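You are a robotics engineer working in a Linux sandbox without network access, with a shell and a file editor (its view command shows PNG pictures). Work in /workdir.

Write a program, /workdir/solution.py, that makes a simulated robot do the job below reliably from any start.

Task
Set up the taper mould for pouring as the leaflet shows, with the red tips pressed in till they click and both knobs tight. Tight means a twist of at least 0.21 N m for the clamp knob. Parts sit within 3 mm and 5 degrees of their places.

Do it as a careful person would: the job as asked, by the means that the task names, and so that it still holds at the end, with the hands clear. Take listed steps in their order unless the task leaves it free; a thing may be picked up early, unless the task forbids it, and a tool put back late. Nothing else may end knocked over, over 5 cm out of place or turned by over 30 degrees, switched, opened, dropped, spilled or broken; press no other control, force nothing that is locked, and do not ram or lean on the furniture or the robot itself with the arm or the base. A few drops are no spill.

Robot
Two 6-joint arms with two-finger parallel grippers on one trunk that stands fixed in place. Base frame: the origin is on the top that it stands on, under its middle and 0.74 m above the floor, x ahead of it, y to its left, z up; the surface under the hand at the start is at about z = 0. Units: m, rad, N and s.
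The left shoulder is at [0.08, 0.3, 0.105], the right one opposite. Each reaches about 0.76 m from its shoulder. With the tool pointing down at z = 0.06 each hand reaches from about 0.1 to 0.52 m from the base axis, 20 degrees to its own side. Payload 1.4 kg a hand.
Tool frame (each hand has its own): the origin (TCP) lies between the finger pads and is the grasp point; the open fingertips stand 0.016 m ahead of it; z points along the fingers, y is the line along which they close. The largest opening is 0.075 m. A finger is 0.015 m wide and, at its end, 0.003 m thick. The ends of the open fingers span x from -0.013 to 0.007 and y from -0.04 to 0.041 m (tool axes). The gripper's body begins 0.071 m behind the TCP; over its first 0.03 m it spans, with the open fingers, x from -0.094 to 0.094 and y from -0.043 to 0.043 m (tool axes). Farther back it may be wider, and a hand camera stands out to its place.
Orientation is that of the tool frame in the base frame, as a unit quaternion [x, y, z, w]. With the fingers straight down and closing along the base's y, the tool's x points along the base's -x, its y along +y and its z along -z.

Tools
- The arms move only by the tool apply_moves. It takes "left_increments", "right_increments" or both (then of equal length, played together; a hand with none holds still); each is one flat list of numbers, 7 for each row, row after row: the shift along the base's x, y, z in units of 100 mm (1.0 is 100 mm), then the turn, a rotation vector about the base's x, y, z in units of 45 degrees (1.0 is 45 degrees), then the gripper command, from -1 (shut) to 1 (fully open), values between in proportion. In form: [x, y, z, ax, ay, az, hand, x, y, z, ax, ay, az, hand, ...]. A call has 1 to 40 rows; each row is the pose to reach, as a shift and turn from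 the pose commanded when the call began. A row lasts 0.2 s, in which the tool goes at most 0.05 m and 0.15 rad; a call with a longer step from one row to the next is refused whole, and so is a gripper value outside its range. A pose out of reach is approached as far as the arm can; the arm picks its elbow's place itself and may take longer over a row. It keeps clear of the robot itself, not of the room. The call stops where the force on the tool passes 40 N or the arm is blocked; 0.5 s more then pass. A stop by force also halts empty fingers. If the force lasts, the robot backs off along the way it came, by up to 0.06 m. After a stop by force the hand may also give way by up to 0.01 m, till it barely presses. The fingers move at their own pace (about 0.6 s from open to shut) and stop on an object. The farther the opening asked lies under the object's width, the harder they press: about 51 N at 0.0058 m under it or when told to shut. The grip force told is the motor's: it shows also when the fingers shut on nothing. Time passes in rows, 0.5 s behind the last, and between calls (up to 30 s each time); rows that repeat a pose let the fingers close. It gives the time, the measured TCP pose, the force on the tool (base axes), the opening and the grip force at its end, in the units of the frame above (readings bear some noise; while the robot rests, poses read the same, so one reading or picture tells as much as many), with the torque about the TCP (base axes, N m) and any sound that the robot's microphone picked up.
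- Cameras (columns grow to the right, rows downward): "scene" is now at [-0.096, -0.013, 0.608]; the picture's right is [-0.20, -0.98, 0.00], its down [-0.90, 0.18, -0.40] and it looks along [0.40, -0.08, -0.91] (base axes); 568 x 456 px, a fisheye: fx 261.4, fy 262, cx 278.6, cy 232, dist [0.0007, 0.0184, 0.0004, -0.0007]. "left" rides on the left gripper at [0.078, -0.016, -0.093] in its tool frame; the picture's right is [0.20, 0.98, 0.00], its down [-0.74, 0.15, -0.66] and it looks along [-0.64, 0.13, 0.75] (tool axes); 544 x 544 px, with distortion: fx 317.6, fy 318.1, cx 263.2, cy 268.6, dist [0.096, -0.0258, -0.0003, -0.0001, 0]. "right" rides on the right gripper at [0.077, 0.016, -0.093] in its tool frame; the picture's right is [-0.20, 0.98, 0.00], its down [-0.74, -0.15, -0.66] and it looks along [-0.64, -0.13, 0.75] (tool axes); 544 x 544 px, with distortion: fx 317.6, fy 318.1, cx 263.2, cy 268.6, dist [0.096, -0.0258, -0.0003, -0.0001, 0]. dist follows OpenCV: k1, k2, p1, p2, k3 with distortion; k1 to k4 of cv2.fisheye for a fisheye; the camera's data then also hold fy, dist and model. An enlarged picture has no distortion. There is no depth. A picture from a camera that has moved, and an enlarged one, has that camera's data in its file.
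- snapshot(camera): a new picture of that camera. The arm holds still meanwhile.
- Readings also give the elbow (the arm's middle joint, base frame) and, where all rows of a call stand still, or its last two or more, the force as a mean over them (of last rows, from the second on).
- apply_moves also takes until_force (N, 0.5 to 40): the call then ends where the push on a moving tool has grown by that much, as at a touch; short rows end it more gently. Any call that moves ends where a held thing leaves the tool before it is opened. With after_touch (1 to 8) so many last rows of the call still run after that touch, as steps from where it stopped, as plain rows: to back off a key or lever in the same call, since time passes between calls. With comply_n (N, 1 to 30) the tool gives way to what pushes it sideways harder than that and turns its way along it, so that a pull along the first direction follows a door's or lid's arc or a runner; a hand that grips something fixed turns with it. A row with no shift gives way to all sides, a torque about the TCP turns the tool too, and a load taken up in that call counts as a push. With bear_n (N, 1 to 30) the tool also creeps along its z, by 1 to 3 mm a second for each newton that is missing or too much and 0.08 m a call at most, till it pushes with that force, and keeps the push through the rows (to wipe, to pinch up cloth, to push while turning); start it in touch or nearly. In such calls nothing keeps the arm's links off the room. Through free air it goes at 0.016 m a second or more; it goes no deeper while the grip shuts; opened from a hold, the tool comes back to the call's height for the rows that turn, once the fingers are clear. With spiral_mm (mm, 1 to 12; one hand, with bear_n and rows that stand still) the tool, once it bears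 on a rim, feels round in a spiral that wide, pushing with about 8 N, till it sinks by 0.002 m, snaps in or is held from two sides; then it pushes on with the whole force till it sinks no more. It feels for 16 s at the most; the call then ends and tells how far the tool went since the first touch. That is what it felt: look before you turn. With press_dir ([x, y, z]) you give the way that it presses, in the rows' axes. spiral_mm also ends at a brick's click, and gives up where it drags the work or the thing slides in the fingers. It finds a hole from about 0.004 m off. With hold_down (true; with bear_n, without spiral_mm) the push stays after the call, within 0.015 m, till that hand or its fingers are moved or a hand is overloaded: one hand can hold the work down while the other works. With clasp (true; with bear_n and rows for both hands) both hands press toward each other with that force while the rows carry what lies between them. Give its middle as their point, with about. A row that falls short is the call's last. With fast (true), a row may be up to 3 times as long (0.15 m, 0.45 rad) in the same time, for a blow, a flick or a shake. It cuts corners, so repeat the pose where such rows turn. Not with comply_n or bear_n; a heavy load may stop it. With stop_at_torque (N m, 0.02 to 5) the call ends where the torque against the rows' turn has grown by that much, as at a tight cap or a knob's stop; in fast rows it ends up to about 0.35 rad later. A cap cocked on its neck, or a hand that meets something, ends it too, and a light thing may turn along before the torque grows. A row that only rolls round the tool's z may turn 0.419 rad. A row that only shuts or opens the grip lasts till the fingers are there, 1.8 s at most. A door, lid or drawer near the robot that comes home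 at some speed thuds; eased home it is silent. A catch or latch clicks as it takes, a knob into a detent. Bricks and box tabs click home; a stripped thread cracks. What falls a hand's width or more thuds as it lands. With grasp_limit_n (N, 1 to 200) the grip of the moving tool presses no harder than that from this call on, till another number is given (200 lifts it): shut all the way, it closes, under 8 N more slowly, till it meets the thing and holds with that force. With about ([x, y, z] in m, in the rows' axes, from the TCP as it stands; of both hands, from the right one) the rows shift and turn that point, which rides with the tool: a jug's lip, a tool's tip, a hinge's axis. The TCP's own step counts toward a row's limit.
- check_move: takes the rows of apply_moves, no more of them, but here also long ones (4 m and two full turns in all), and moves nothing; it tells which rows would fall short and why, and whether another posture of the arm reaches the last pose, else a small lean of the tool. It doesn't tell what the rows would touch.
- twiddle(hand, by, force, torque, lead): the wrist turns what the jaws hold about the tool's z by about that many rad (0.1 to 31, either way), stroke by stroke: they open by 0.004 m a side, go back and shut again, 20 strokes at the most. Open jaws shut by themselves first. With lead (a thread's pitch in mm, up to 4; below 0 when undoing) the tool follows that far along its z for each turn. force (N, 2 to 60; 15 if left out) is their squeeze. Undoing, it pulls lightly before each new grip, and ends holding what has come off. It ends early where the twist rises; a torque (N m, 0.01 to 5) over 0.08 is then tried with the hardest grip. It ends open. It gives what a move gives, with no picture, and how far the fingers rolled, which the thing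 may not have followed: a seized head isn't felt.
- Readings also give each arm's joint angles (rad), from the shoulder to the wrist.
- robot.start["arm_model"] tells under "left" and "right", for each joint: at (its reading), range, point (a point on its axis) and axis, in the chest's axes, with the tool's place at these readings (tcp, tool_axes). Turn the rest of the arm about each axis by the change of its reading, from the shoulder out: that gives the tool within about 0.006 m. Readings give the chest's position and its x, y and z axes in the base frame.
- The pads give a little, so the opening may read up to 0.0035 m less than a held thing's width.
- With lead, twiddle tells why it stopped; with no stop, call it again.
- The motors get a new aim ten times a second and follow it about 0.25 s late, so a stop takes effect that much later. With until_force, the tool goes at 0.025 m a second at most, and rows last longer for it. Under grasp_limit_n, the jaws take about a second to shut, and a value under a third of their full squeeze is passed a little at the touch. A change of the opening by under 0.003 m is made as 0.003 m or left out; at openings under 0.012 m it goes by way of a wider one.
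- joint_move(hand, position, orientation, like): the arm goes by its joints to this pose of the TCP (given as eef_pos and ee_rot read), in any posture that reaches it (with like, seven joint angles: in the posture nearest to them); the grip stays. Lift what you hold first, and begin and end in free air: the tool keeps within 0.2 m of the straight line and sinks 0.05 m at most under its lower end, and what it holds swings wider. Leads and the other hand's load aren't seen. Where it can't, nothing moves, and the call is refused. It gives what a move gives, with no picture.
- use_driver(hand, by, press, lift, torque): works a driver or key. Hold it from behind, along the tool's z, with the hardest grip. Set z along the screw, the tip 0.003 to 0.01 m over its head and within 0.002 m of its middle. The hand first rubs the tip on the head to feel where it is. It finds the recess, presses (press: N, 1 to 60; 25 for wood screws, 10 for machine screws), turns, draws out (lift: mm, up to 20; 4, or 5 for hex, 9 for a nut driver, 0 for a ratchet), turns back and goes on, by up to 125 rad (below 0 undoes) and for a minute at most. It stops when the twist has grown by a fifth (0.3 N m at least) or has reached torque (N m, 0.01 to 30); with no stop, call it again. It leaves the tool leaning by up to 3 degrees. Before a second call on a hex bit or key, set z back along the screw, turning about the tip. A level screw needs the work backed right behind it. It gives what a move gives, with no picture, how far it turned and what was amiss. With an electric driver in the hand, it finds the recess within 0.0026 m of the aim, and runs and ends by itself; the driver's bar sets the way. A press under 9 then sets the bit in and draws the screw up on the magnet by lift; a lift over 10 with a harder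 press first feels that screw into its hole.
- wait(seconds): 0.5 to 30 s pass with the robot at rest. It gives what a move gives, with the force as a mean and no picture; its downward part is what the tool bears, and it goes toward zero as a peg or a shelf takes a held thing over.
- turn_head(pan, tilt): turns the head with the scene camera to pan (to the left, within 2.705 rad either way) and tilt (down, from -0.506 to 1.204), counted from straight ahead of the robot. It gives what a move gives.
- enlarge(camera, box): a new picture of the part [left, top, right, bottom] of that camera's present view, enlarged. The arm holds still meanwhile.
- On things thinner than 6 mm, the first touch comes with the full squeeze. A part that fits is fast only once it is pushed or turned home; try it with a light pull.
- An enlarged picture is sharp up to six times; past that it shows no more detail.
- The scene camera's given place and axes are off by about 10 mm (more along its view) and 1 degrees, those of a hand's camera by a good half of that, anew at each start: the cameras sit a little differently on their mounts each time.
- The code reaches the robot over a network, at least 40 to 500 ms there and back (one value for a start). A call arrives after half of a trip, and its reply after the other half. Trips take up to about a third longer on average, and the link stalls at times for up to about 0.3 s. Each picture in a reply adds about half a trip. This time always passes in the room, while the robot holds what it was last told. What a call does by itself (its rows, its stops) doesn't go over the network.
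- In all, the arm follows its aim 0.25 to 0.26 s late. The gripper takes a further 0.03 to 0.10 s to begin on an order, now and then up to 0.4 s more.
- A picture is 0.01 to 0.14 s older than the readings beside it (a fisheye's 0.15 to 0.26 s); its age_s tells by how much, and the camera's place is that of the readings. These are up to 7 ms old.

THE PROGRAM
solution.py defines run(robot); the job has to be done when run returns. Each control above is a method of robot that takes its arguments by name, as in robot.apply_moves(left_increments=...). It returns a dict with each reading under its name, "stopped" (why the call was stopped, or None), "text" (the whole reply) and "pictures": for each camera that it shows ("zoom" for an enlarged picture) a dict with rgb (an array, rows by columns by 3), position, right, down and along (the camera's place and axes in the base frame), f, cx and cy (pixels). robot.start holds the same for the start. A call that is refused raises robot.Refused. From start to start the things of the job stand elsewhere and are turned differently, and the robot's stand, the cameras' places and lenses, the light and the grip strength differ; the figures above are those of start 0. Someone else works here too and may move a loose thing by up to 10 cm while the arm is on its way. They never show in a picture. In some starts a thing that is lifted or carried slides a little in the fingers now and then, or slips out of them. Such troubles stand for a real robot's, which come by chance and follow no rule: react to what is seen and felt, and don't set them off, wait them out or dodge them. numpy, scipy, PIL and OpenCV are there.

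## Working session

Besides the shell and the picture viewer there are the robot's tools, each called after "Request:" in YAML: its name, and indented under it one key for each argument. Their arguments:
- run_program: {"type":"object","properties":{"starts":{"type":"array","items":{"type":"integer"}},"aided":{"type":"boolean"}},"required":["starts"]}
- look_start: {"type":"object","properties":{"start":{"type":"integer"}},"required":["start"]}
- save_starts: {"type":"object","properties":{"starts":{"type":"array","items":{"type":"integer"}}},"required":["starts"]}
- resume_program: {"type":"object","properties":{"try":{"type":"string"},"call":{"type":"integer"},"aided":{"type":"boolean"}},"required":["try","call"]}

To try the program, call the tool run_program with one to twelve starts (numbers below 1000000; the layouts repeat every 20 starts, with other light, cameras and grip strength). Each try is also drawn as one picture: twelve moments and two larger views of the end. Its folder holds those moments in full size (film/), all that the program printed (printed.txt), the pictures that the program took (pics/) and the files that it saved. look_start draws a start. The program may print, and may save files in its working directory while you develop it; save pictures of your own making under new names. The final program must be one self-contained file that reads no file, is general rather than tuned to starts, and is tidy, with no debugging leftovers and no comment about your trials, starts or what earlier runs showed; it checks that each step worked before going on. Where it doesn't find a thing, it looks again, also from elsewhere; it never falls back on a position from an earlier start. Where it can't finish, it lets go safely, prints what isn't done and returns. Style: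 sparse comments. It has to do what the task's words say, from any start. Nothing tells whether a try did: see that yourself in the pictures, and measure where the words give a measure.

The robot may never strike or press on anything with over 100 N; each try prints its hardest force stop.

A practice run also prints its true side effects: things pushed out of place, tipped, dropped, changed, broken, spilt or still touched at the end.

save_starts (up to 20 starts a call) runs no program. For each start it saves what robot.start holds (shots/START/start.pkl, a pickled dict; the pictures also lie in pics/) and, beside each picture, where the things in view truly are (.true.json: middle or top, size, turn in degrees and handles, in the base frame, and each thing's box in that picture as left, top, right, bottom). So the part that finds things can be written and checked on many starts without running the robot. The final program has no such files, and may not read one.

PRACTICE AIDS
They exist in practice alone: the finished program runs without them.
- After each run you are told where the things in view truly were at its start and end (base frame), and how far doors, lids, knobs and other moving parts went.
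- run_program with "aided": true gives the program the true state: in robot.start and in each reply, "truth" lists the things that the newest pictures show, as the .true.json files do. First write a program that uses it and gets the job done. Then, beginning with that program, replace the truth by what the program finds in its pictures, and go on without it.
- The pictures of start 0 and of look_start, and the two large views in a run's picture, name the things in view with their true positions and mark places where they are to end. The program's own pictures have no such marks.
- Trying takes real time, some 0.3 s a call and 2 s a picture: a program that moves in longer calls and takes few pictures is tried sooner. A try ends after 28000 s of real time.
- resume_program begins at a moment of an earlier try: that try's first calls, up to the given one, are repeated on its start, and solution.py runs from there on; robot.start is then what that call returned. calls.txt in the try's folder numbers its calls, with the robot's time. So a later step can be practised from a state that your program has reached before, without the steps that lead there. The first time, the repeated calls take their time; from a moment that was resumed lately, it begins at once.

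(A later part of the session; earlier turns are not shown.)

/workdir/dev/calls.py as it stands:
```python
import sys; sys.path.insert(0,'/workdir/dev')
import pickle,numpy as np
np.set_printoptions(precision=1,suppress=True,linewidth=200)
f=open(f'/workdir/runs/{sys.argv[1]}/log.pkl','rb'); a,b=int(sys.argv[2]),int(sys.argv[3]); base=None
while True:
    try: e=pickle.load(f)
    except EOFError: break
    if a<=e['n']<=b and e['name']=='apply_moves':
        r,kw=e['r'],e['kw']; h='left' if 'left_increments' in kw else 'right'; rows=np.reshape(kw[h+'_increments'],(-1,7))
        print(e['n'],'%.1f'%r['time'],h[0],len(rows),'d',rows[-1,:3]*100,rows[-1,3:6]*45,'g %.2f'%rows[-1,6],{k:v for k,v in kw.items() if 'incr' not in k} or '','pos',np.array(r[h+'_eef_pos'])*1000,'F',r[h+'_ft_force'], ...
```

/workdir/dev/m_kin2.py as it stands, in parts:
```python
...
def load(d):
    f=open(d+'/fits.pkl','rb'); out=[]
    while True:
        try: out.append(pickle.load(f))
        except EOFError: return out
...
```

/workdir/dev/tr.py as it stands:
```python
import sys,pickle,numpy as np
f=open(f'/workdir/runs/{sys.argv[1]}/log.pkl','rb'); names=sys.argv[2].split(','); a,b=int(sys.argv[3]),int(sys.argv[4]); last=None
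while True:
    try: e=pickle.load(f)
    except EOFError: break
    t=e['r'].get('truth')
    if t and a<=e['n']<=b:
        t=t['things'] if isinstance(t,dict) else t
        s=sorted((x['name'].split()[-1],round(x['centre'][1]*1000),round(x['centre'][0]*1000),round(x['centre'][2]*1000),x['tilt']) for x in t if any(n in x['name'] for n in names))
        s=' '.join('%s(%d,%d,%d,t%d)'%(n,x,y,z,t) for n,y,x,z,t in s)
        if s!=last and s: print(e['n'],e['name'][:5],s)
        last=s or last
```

```bash
cd /workdir && grep -v "see#" runs/032_start34/notes.txt | awk '/PLAN knob/{f=1} f' | cut -c1-200 | head -90; python3 dev/calls.py 032_start34 478 510 | cut -c1-220
```

```text
[452 807s] ==== PLAN knob left cost 1.2 lean 30 -0.148
[452 807s] travel left tries 0 cost 11 rows 9 hit 0.0
[454 811s]     knob [121.7  41.6  12.5] yaw 15.2 tilt 0.0 sd [0.4 0.3 0.1]
[456 814s] again [1.16 1.02 1.38]
[458 817s] at grip [0.61 0.41 0.6 ]
[459 820s] shut 31.5 42.0
[461 822s] in hand [ 3.49 -0.01  2.29] [0.05 0.51 0.12] gap 31.5
[461 822s] travel left tries 0 cost 11 rows 10 hit 0.0
[466 828s] hover [ 0.  -0.7 14.5] [-0.1  0.1 -0. ] F [1.1, -0.9, 0.9] Mz 0.05 gap 31.5 
[467 833s]   land [ 0.1 -2.1  3. ] [-1.  -0.5 -0.2] F [2.0, 0.4, 2.9] Mz -0.02 gap 31.5 
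[469 838s]   land [-0.2 -0.3  3. ] [-1.1 -0.5 -0.2] F [-0.7, -0.5, 1.3] Mz 0.04 gap 31.5 
[470 839s]   lower 0 [-0.1 -0.4  2.5] [-1.1 -0.4 -0.2] F [-1.1, -0.4, 5.8] Mz 0.01 gap 31.5 
[471 841s]   lower 4 [-0.2 -0.3  2.5] [-0.9 -0.3 -0.1] F [-1.3, 1.1, 6.7] Mz -0.03 gap 31.5 
[473 850s] felt [-0.5  0.6  1. ] [ 0.2 -0.  -0.5] F [2.4, -0.2, 3.3] Mz -0.05 gap 31.5 
[474 852s]   lower 0 [-0.5  0.4  1.1] [-0.5 -0.2 -0.4] F [0.5, -3.3, 2.5] Mz 0.02 gap 31.5 
[478 853s] down [-0.3  0.2  1.2] [ 0.4  0.1 -0.4] F [0.0, -0.9, -2.1] Mz -0.01 gap 31.5 
[478 853s] strokes -74.48451336700703 88.8084582452776 90.0
[479 858s] stroke 0 [0.  0.  6.3] [0. 0. 0.] F [-0.6, -1.0, 2.9] Mz 0.05 gap 31.5 
[486 873s] stroke 1 [ 0.  -0.1  7.1] [ 0.1 -0.1 -0.4] F [-3.0, -0.5, -0.6] Mz 0.07 gap 31.5 
[491 886s] stroke 2 [ 0.  -0.1  6.8] [ 0.1 -0.1 -0.4] F [-3.7, -1.8, -0.3] Mz 0.04 gap 31.5 
[496 901s] stroke 3 [ 0.  -0.1  6.6] [ 0.1 -0.1 -0.4] F [-1.8, -1.8, -0.6] Mz 0.05 gap 31.7 
[501 913s] stroke 4 [ 0.  -0.1  6.3] [ 0.1 -0.1 -0.4] F [-1.5, -0.9, -0.1] Mz 0.06 gap 31.5 
[507 924s] stroke 5 [ 0. -0.  6.] [ 0.1 -0.1  0.3] F [-4.7, -1.9, 1.2] Mz 0.06 gap 31.5 
[511 935s] stroke 6 [ 0.  -0.   5.8] [ 0.1 -0.1  0.3] F [-3.0, -3.1, 0.0] Mz 0.04 gap 31.5 
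[515 946s] stroke 7 [ 0.  -0.   5.5] [ 0.1 -0.1  0.3] F [-3.1, -1.8, 0.0] Mz 0.04 gap 31.5 
[519 957s] stroke 8 [ 0.  -0.   5.3] [ 0.1 -0.1  0.3] F [-1.8, -1.5, 0.7] Mz 0.08 gap 31.7 
[525 969s] stroke 9 [0.  0.  4.9] [ 0.1 -0.1 -1.2] F [-3.3, 0.0, 0.0] Mz 0.09 gap 31.7 
[529 979s] stroke 10 [0.  0.  4.7] [ 0.1 -0.1 -1.2] F [-1.8, -1.4, -0.2] Mz 0.04 gap 31.7 
[533 990s] stroke 11 [0.  0.  4.4] [ 0.1 -0.1 -1.2] F [-1.2, 0.2, 0.5] Mz 0.05 gap 31.7 
[537 1001s] stroke 12 [0.  0.  4.2] [ 0.1 -0.1 -1.2] F [-3.0, -1.4, 0.0] Mz 0.07 gap 31.7 
[543 1014s] stroke 13 [0.  0.  3.9] [ 0.1 -0.1 -2.6] F [-0.3, -2.2, -0.8] Mz 0.08 gap 31.7 
[547 1025s] stroke 14 [0.  0.  3.6] [ 0.1 -0.1 -2.6] F [-3.7, -0.1, 0.3] Mz 0.06 gap 31.7 
[551 1036s] stroke 15 [0.  0.  3.4] [ 0.1 -0.1 -2.6] F [-2.9, -1.1, -0.6] Mz 0.05 gap 31.7 
[555 1047s] stroke 16 [0.  0.  3.1] [ 0.1 -0.1 -2.6] F [-2.3, -1.0, -0.1] Mz 0.07 gap 31.7 
[562 1062s] stroke 17 [0.  0.1 2.8] [ 0.1 -0.1 -4.2] F [-3.4, -1.4, -0.5] Mz -0.03 gap 31.7 
[567 1076s] stroke 18 [0.  0.1 2.5] [ 0.1 -0.1 -4.2] F [-2.7, -2.6, 0.4] Mz 0.04 gap 31.7 
[572 1093s] stroke 19 [0.  0.1 2.3] [ 0.1 -0.1 -4.2] F [-3.6, -1.9, 0.5] Mz 0.04 gap 31.9 
[577 1109s] stroke 20 [0.  0.1 2. ] [ 0.1 -0.1 -4.2] F [-2.9, 0.3, -0.6] Mz 0.0 gap 31.9 
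[583 1125s] stroke 21 [0.1 0.1 1.6] [ 0.1 -0.1 -4.3] F [-4.7, -3.2, -0.2] Mz 0.07 gap 31.9 
[587 1141s] stroke 22 [0.1 0.1 1.4] [ 0.1 -0.1 -4.3] F [-3.6, 0.6, -0.6] Mz 0.02 gap 31.9 
[591 1155s] stroke 23 [0.1 0.1 1.1] [ 0.1 -0.1 -4.3] F [-2.7, -2.4, 1.0] Mz 0.04 gap 31.9 
[595 1171s] stroke 24 [0.1 0.1 0.9] [ 0.1 -0.1 -4.3] F [-3.2, -2.5, 1.3] Mz 0.05 gap 31.9 
[601 1188s] stroke 25 [0.1 0.1 0.5] [ 0.1  0.  -6.4] F [-2.4, -1.2, 0.1] Mz 0.07 gap 31.9 
[605 1202s] stroke 26 [0.1 0.1 0.2] [ 0.1  0.  -6.4] F [-2.9, -1.9, 0.0] Mz 0.08 gap 31.9 
[609 1219s] stroke 27 [ 0.1  0.1 -0. ] [ 0.1  0.  -6.4] F [-3.1, -1.4, -0.3] Mz 0.06 gap 31.9 
[613 1235s] stroke 28 [ 0.1  0.1 -0. ] [ 0.1  0.  -6.4] F [-3.6, -1.6, -0.1] Mz 0.06 gap 31.9 
[619 1251s] stroke 29 [ 0.1  0.1 -0.1] [ 0.1  0.1 -7.7] F [-4.4, 0.4, 0.5] Mz 0.08 gap 31.9 
[623 1266s] stroke 30 [ 0.1  0.1 -0.1] [ 0.1  0.1 -7.7] F [-3.7, -0.4, -0.9] Mz 0.09 gap 31.9 
[627 1280s] stroke 31 [ 0.1  0.1 -0.1] [ 0.1  0.1 -7.7] F [-2.7, -2.1, -0.1] Mz 0.06 gap 31.4 
[631 1297s] stroke 32 [ 0.1  0.1 -0.1] [ 0.1  0.1 -7.7] F [-2.2, -1.1, -0.6] Mz 0.07 gap 31.4 
[638 1316s] stroke 33 [ 0.1  0.1 -0.3] [ 0.1  0.1 -8.1] F [-2.8, -1.3, 0.6] Mz 0.06 gap 31.4 
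[643 1332s] stroke 34 [ 0.1  0.1 -0.3] [ 0.1  0.1 -8.1] F [-3.0, -2.0, 0.9] Mz 0.08 gap 31.4 
[648 1350s] STOPPED left ['stopped in row 23 (left hand): the torque grew by the amount asked; the commanded pose is now the measured one']
[648 1350s] stroke 35 [ 0.1  0.1 -0.3] [ 0.1  0.1 -8.1] F [-0.7, -0.5, 1.1] Mz -0.02 gap 31.4 ['stopped in row 23 (left hand): the torque grew by the amount asked; the commanded pose is now the measur
[649 1351s]   tighten -42.3 -40.5 [ 0.1  0.1 -0.3] [ 0.1  0.1 -8.1] F [1.9, -2.6, -0.3] Mz 0.36 gap 31.4 
[650 1353s]   tighten -43.1 -40.6 [ 0.1  0.1 -0.3] [ 0.1  0.1 -8.1] F [-1.3, -2.0, 0.9] Mz 0.45 gap 31.4 
[656 1361s] released [ 0.3  0.  -3.3] [ 0.3  0.2 -5.1] F [1.0, -0.8, -1.6] Mz 0.02 gap 39.3 
[656 1361s] SEATED knob 
[656 1361s] ==== PLAN knob right cost 1.3 lean 30 0.148
[656 1361s] travel left tries 0 cost 12 rows 12 hit 0.0
[657 1366s] travel right tries 0 cost 16 rows 16 hit 0.0
[659 1371s]     knob [ 214.7 -169.8   12.5] yaw 15.9 tilt 0.0 sd [0.6 0.3 0.1]
[661 1374s] again [-0.3   1.49 -0.27]
[663 1377s] at grip [0.4  1.22 0.4 ]
[664 1380s] shut 31.9 41.9
[666 1381s] in hand [2.19 0.12 0.2 ] [ 0.2  -0.51  0.42] gap 31.9
[666 1381s] travel right tries 0 cost 9 rows 8 hit 0.0
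[671 1387s] hover [-12.2  -6.5  12.4] [ 0.1  0.  -3.6] F [1.9, -0.6, 1.2] Mz 0.04 gap 31.9 
[672 1392s]   land [-0.9  1.1  7.5] [ 1.4 -0.7 -0. ] F [-1.5, -0.5, 4.5] Mz -0.08 gap 31.9 
[674 1397s]   land [3.  3.4 8.1] [ 1.5 -0.9  0.1] F [0.7, 0.5, 5.7] Mz -0.02 gap 31.9 
[676 1402s]   land [ 0.1 -2.2  8.5] [ 1.1 -1.  -0. ] F [0.9, 1.1, 5.9] Mz -0.03 gap 31.9 
[677 1403s]   lower 0 [ 0.7 -1.2  8.6] [ 1.3 -1.2 -0. ] F [-0.4, 0.3, 4.9] Mz -0.01 gap 31.9 
[679 1413s] felt [-2.9 -4.6  8.1] [0.1 0.1 0. ] F [1.3, 0.3, 4.0] Mz 0.05 gap 31.9 
[680 1414s]   lower 0 [ 0.8 -0.6  7.8] [ 1.1 -0.9 -0.2] F [-0.2, -0.9, 5.3] Mz 0.04 gap 31.9 
[684 1415s] down [-6.7 -3.5  8. ] [ 0.6 -0.9 -1.5] F [1.9, 0.3, 2.4] Mz 0.03 gap 31.9 
[688 1420s] hover [-1.4 -4.2 13.6] [-0.1 -0.2 -0.3] F [-0.2, 0.4, -0.3] Mz 0.0 gap 31.9 
[689 1425s]   land [ 0.2 -2.9  8.1] [ 0.6 -0.8 -0.1] F [0.4, 0.4, 4.2] Mz -0.01 gap 31.9 
[691 1430s]   land [-0.2  2.3  7.6] [ 1.4 -0.9  0. ] F [0.6, 1.3, 4.6] Mz -0.01 gap 31.9 
[693 1435s]   land [-0.3 -1.1  8. ] [ 1.  -0.9 -0. ] F [1.3, 1.1, 3.9] Mz 0.04 gap 31.9 
[694 1436s]   lower 0 [ 1.4 -0.2  7.7] [ 1.2 -1.1 -0. ] F [0.0, 0.3, 5.0] Mz 0.02 gap 31.9 
[696 1446s] felt [-1.5 -3.2  7.7] [ 0.2 -0.  -0.1] F [2.5, 0.5, 4.4] Mz 0.03 gap 31.9 
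[697 1447s]   lower 0 [-0.5 -1.8  7.7] [ 1.  -0.9 -0.2] F [0.2, -0.5, 3.9] Mz 0.04 gap 31.9 
[701 1448s] down [-0.2 -1.4  8. ] [ 0.5 -0.9 -0.2] F [-2.6, -1.5, -1.8] Mz 0.0 gap 31.9 
[705 1453s] hover [-0.9 -3.2 11.3] [-0.2 -0.1  0. ] F [1.4, 1.0, 1.3] Mz -0.06 gap 31.9 
[706 1458s]   land [ 0.4 -2.2  7.8] [ 0.8 -0.9  0.1] F [1.3, 0.0, 3.2] Mz -0.02 gap 31.9 
[708 1462s]   land [-1.9 -0.2  7.5] [ 1.1 -0.7  0.1] F [1.6, 0.6, 3.8] Mz 0.0 gap 31.9 
[710 1467s]   land [1.4 1.5 7.1] [ 1.1 -0.9  0.1] F [-1.0, -0.3, 5.2] Mz 0.0 gap 31.9 
[711 1469s]   lower 0 [1.4 1.7 6.9] [ 1.1 -0.9  0.1] F [-0.4, 0.6, 4.9] Mz 0.0 gap 31.9 
[713 1478s] felt [-0.9 -1.5  7.1] [ 0.4  0.  -0.1] F [1.6, 0.1, 3.9] Mz 0.03 gap 31.9 
[714 1480s]   lower 0 [1.9 2.  6.7] [ 1.  -0.9 -0.2] F [0.8, -1.5, 4.4] Mz 0.0 gap 31.9 
479 858.1 l 6 d [ 1.2  5.7 -9.7] [  1.4   2.8 -45.1] g -1.00 {'stop_at_torque': 0.2} pos [304.1 199.7 156.9] F [-0.6, -1.0, 2.9] M [0.05, -0.15, 0.05] gap 31.5 41.8 
480 859.3 l 1 d [ 2.1 -2.6  6.3] [-0.8 -1.9  0.2] g -1.00  pos [304.  199.2 157.3] F [0.2, -0.3, 1.2] M [0.02, -0.05, 0.01] gap 31.5 41.8 
481 860.7 l 1 d [0. 0. 0.] [0. 0. 0.] g 0.15  pos [304.1 199.3 157.4] F [-0.1, -0.2, 0.3] M [-0.01, 0.0, -0.02] gap 42.6 0.1 
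482 864.0 l 12 d [-4.6 -9.9  2. ] [-2.4 -1.4 90.1] g 0.15  pos [298.2 189.3 158.2] F [-1.2, 2.0, -1.0] M [-0.06, -0.02, -0.01] gap 42.6 0.0 
485 867.3 l 2 d [0. 0. 0.] [0. 0. 0.] g -1.00 {'grasp_limit_n': 30} pos [297.9 189.8 158.1] F [0.2, 1.3, -0.6] M [-0.02, -0.02, -0.05] gap 31.5 29.8 
486 872.8 l 12 d [ 2.9 12.5 -7.4] [  1.5   3.4 -90.3] g -1.00 {'stop_at_torque': 0.2} pos [304.  200.1 154.8] F [-3.0, -0.5, -0.6] M [-0.04, -0.33, 0.07] gap 31.5 29.4 
487 873.9 l 1 d [ 1.7 -2.2  3.3] [-0.2 -1.5 -0.2] g -1.00  pos [303.6 199.  155.1] F [0.8, 0.3, -0.6] M [-0.04, -0.11, -0.03] gap 31.5 29.5 
488 875.3 l 1 d [0. 0. 0.] [0. 0. 0.] g 0.15  pos [303.5 198.9 155.1] F [-0.1, 0.9, 0.3] M [0.03, -0.02, -0.05] gap 42.6 0.1 
489 878.6 l 12 d [ -4.4 -10.4   4.7] [-2.7 -2.1 90.5] g 0.15  pos [297.8 189.  157.9] F [-1.0, 1.3, -2.1] M [0.01, -0.02, -0.05] gap 42.6 0.0 
490 880.6 l 2 d [0. 0. 0.] [0. 0. 0.] g -1.00 {'grasp_limit_n': 30} pos [298.4 189.9 157.8] F [-0.5, 1.6, 0.2] M [-0.08, 0.02, -0.09] gap 31.5 29.7 
491 886.4 l 12 d [ 2.3 12.4 -8. ] [  1.5   3.4 -90.4] g -1.00 {'stop_at_torque': 0.2} pos [304.  199.5 154.5] F [-3.7, -1.8, -0.3] M [0.11, -0.39, 0.04] gap 31.5 29.8 
492 887.6 l 1 d [ 2.2 -2.7  2.9] [-0.3 -1.6 -0.9] g -1.00  pos [303.8 198.6 154.7] F [0.8, 0.9, 1.0] M [0.0, -0.07, -0.05] gap 31.5 30.2 
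493 888.9 l 1 d [0. 0. 0.] [0. 0. 0.] g 0.15  pos [303.8 198.6 154.7] F [0.1, 0.2, 0.9] M [-0.01, -0.03, -0.02] gap 42.6 0.0 
494 892.5 l 13 d [-4.5 -9.7  4.9] [-2.6 -1.9 91.4] g 0.15  pos [298.4 188.9 158.2] F [-0.7, 1.6, -0.9] M [-0.03, -0.01, -0.04] gap 42.6 0.1 
495 894.5 l 2 d [0. 0. 0.] [0. 0. 0.] g -1.00 {'grasp_limit_n': 30} pos [298.  189.9 158.1] F [-0.3, 1.0, 0.2] M [-0.07, 0.04, -0.05] gap 31.7 29.1 
496 900.6 l 12 d [ 2.4 12.4 -8. ] [  1.5   3.4 -90.4] g -1.00 {'stop_at_torque': 0.2} pos [304.  199.9 154.9] F [-1.8, -1.8, -0.6] M [0.06, -0.12, 0.05] gap 31.7 30.0 
497 901.8 l 1 d [ 2.  -2.2  3.5] [-0.3 -1.6  0.2] g -1.00  pos [303.7 199.4 155. ] F [0.6, 0.3, 0.1] M [-0.01, -0.01, -0.03] gap 31.5 29.6 
498 903.3 l 1 d [0. 0. 0.] [0. 0. 0.] g 0.15  pos [303.7 199.4 155. ] F [-0.3, 0.8, 0.2] M [-0.01, 0.0, 0.02] gap 42.6 0.1 
499 906.7 l 12 d [ -4.4 -10.1   4.2] [-2.5 -1.9 90.2] g 0.15  pos [297.8 189.5 158.2] F [-0.7, 1.8, -2.1] M [-0.03, 0.03, -0.04] gap 42.6 0.0 
500 908.5 l 2 d [0. 0. 0.] [0. 0. 0.] g -1.00 {'grasp_limit_n': 30} pos [297.6 189.7 158.3] F [-0.6, 1.7, 0.5] M [-0.08, 0.0, -0.1] gap 31.5 30.3 
501 912.6 l 12 d [ 5.8  9.7 -2.7] [  1.8   1.6 -90.6] g -1.00 {'stop_at_torque': 0.2} pos [303.9 200.2 155.4] F [-1.5, -0.9, -0.1] M [0.01, -0.04, 0.06] gap 31.5 30.8 
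502 913.8 l 1 d [0. 0. 0.] [0. 0. 0.] g 0.15  pos [304.3 200.3 154.6] F [-1.1, 0.3, -1.2] M [0.01, 0.01, 0.07] gap 42.6 0.1 
503 917.2 l 12 d [-5.8 -9.7  2.5] [-1.8 -1.6 90.6] g 0.15  pos [297.6 189.3 157.9] F [-0.7, 1.7, -1.7] M [-0.02, -0.01, -0.01] gap 42.6 0.1 
506 920.4 l 2 d [0. 0. 0.] [0. 0. 0.] g -1.00 {'grasp_limit_n': 30} pos [297.9 189.8 158. ] F [-0.2, 1.7, 0.6] M [-0.05, 0.0, -0.01] gap 31.5 30.0 
507 924.5 l 12 d [ 6.   9.8 -3.6] [  1.8   1.7 -90.5] g -1.00 {'stop_at_torque': 0.2} pos [304.2 200.3 155. ] F [-4.7, -1.9, 1.2] M [0.2, -0.36, 0.06] gap 31.5 30.1 
508 925.9 l 1 d [0. 0. 0.] [0. 0. 0.] g 0.15  pos [304.2 200.5 155. ] F [-2.3, -0.4, -0.7] M [0.06, -0.02, 0.03] gap 42.6 0.1 
509 929.3 l 12 d [-5.9 -9.8  3.1] [-1.8 -1.7 90.6] g 0.15  pos [298.1 190.4 157.3] F [0.3, 0.4, -0.5] M [-0.04, -0.01, -0.02] gap 42.6 0.2 
510 931.1 l 2 d [0. 0. 0.] [0. 0. 0.] g -1.00 {'grasp_limit_n': 30} pos [298.1 190.  157.3] F [1.6, -0.1, 1.2] M [-0.04, 0.0, -0.06] gap 31.5 30.1 
```

```bash
cd /workdir; ls; ls dev
```

```text
dev
mont.py
old
pics
rp
runs
shots
solution.py
src
src_028
start0
__pycache__
_sol.py
a7.py
base005.pkl
build.py
calls.py
carve.py
ed.py
fake.py
hooks.py
hull-1.npy
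hull1.npy
layouts.pkl
m_base.py
m_base2.py
m_fing.py
m_k.py
m_k2.py
m_k3.py
m_kin.py
m_kin2.py
m_kin3.py
m_knob.py
m_parts.py
m_ramp.py
m_self.py
m_self2.py
meas.py
mk_layouts.py
rec.py
replay.py
res.py
simple.py
t1.py
t_balls.py
t_balls2.py
t_c.py
t_c2.py
t_f.py
t_f2.py
t_f3.py
t_f4.py
t_find.py
t_k.py
t_p.py
t_p2.py
tr.py
x.py
```

```bash
cd /workdir && ls shots/0 shots/0/pics start0/pics; python3 -c "
import json
d=json.load(open('shots/0/pics/000_scene.true.json'))
d=d if isinstance(d,list) else d.get('things',d)
for t in d: print(t)
" | cut -c1-260; python3 dev/tr.py 032_start34 "trough,knob" 440 700 | cut -c1-200 | head -60; cat runs/032_start34/printed.txt | tail -20
```

```text
shots/0:
pics
start.pkl

shots/0/pics:
000_left.json
000_left.png
000_left.true.json
000_right.json
000_right.png
000_right.true.json
000_scene.json
000_scene.png
000_scene.true.json

start0/pics:
000_left.json
000_left.png
000_right.json
000_right.png
000_scene.json
000_scene.png
{'name': 'mould base', 'centre': [0.249, -0.202, 0.068], 'size': [0.34, 0.08, 0.135], 'yaw': -90.0, 'tilt': 0, 'foot_top_z': [0.0, 0.135], 'box': [263, 160, 391, 221]}
{'name': 'mould tube', 'centre': [0.33, 0.218, 0.06], 'size': [0.024, 0.024, 0.1], 'yaw': -93.0, 'tilt': 0, 'foot_top_z': [0.01, 0.11], 'box': [159, 174, 182, 202]}
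{'name': 'mould tube', 'centre': [0.327, 0.17, 0.06], 'size': [0.024, 0.024, 0.1], 'yaw': -93.0, 'tilt': 0, 'foot_top_z': [0.01, 0.11], 'box': [176, 171, 198, 201]}
{'name': 'mould tube', 'centre': [0.325, 0.123, 0.06], 'size': [0.024, 0.024, 0.1], 'yaw': -93.0, 'tilt': 0, 'foot_top_z': [0.01, 0.11], 'box': [194, 168, 213, 198]}
{'name': 'wick pin', 'centre': [0.261, -0.5, 0.085], 'size': [0.014, 0.014, 0.154], 'yaw': -87.0, 'tilt': 1, 'foot_top_z': [0.008, 0.162], 'box': [421, 148, 437, 168]}
{'name': 'mould tube', 'centre': [0.323, 0.075, 0.06], 'size': [0.024, 0.024, 0.1], 'yaw': -93.0, 'tilt': 0, 'foot_top_z': [0.01, 0.11], 'box': [213, 167, 229, 195]}
{'name': 'wick pin', 'centre': [0.263, -0.545, 0.085], 'size': [0.014, 0.014, 0.154], 'yaw': -87.0, 'tilt': 1, 'foot_top_z': [0.008, 0.162], 'box': [424, 145, 448, 176]}
{'name': 'mould tube', 'centre': [0.32, 0.027, 0.06], 'size': [0.024, 0.024, 0.1], 'yaw': -93.0, 'tilt': 0, 'foot_top_z': [0.01, 0.11], 'box': [231, 164, 246, 193]}
{'name': 'wick pin', 'centre': [0.265, -0.589, 0.085], 'size': [0.014, 0.014, 0.154], 'yaw': -87.0, 'tilt': 1, 'foot_top_z': [0.008, 0.162], 'box': [435, 145, 459, 175]}
{'name': 'tube brace', 'centre': [0.441, -0.369, 0.017], 'size': [0.33, 0.044, 0.009], 'yaw': -86.0, 'tilt': 0, 'foot_top_z': [0.012, 0.021], 'box': [309, 126, 392, 159]}
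{'name': 'pouring trough', 'centre': [0.432, 0.024, 0.014], 'size': [0.33, 0.052, 0.028], 'yaw': -96.0, 'tilt': 0, 'foot_top_z': [0.0, 0.028], 'box': [185, 147, 292, 172]}
{'name': 'wick bridge', 'centre': [0.357, -0.219, 0.006], 'size': [0.228, 0.016, 0.012], 'yaw': -91.0, 'tilt': 0, 'foot_top_z': [0.0, 0.012], 'box': [284, 159, 358, 176]}
{'name': 'mould tip', 'centre': [0.309, 0.338, 0.012], 'size': [0.031, 0.031, 0.024], 'yaw': 142.0, 'tilt': 0, 'foot_top_z': [0.0, 0.024], 'box': [134, 205, 146, 218]}
{'name': 'mould tip', 'centre': [0.219, 0.109, 0.012], 'size': [0.031, 0.031, 0.024], 'yaw': -159.0, 'tilt': 0, 'foot_top_z': [0.0, 0.024], 'box': [209, 218, 222, 233]}
{'name': 'mould tip', 'centre': [0.081, 0.119, 0.012], 'size': [0.031, 0.031, 0.024], 'yaw': -46.0, 'tilt': 0, 'foot_top_z': [0.0, 0.024], 'box': [209, 269, 224, 284]}
{'name': 'mould tip', 'centre': [0.141, -0.113, 0.012], 'size': [0.031, 0.031, 0.024], 'yaw': 107.0, 'tilt': 0, 'foot_top_z': [0.0, 0.024], 'box': [298, 231, 310, 245]}
440 enlar trough(316,48,151,t0)
441 apply trough(317,50,143,t0)
442 apply trough(317,46,153,t0)
443 apply trough(317,47,140,t0)
444 apply trough(317,47,130,t0)
445 apply trough(318,47,130,t0)
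601 apply trough(318,47,131,t0)
602 apply trough(318,47,130,t0)
605 apply trough(318,48,131,t1)
613 apply trough(318,48,132,t1)
619 apply trough(318,48,133,t2)
627 apply trough(318,48,134,t2)
631 apply trough(317,48,134,t3)
638 apply trough(317,48,135,t3)
643 apply trough(317,49,135,t4)
648 apply trough(317,49,136,t4)
672 apply trough(322,49,135,t4)
673 apply trough(321,49,136,t4)
674 apply trough(322,49,136,t4)
679 apply trough(320,49,135,t4)
680 apply trough(322,49,135,t4)
685 apply trough(321,49,136,t4)
689 apply trough(322,49,136,t4)
696 apply trough(321,49,135,t4)
697 apply trough(322,49,135,t4)
698 apply trough(322,49,136,t4)
Looking again: the knob doesn't go in
Looking again: the knob or its place is not seen
Looking again: the knob or its place is not seen
Looking again: the knob or its place is not seen
Stopped: too many troubles
Not done: 1 x knob, 1 x bridge, 5 x pin still to be fitted.
```

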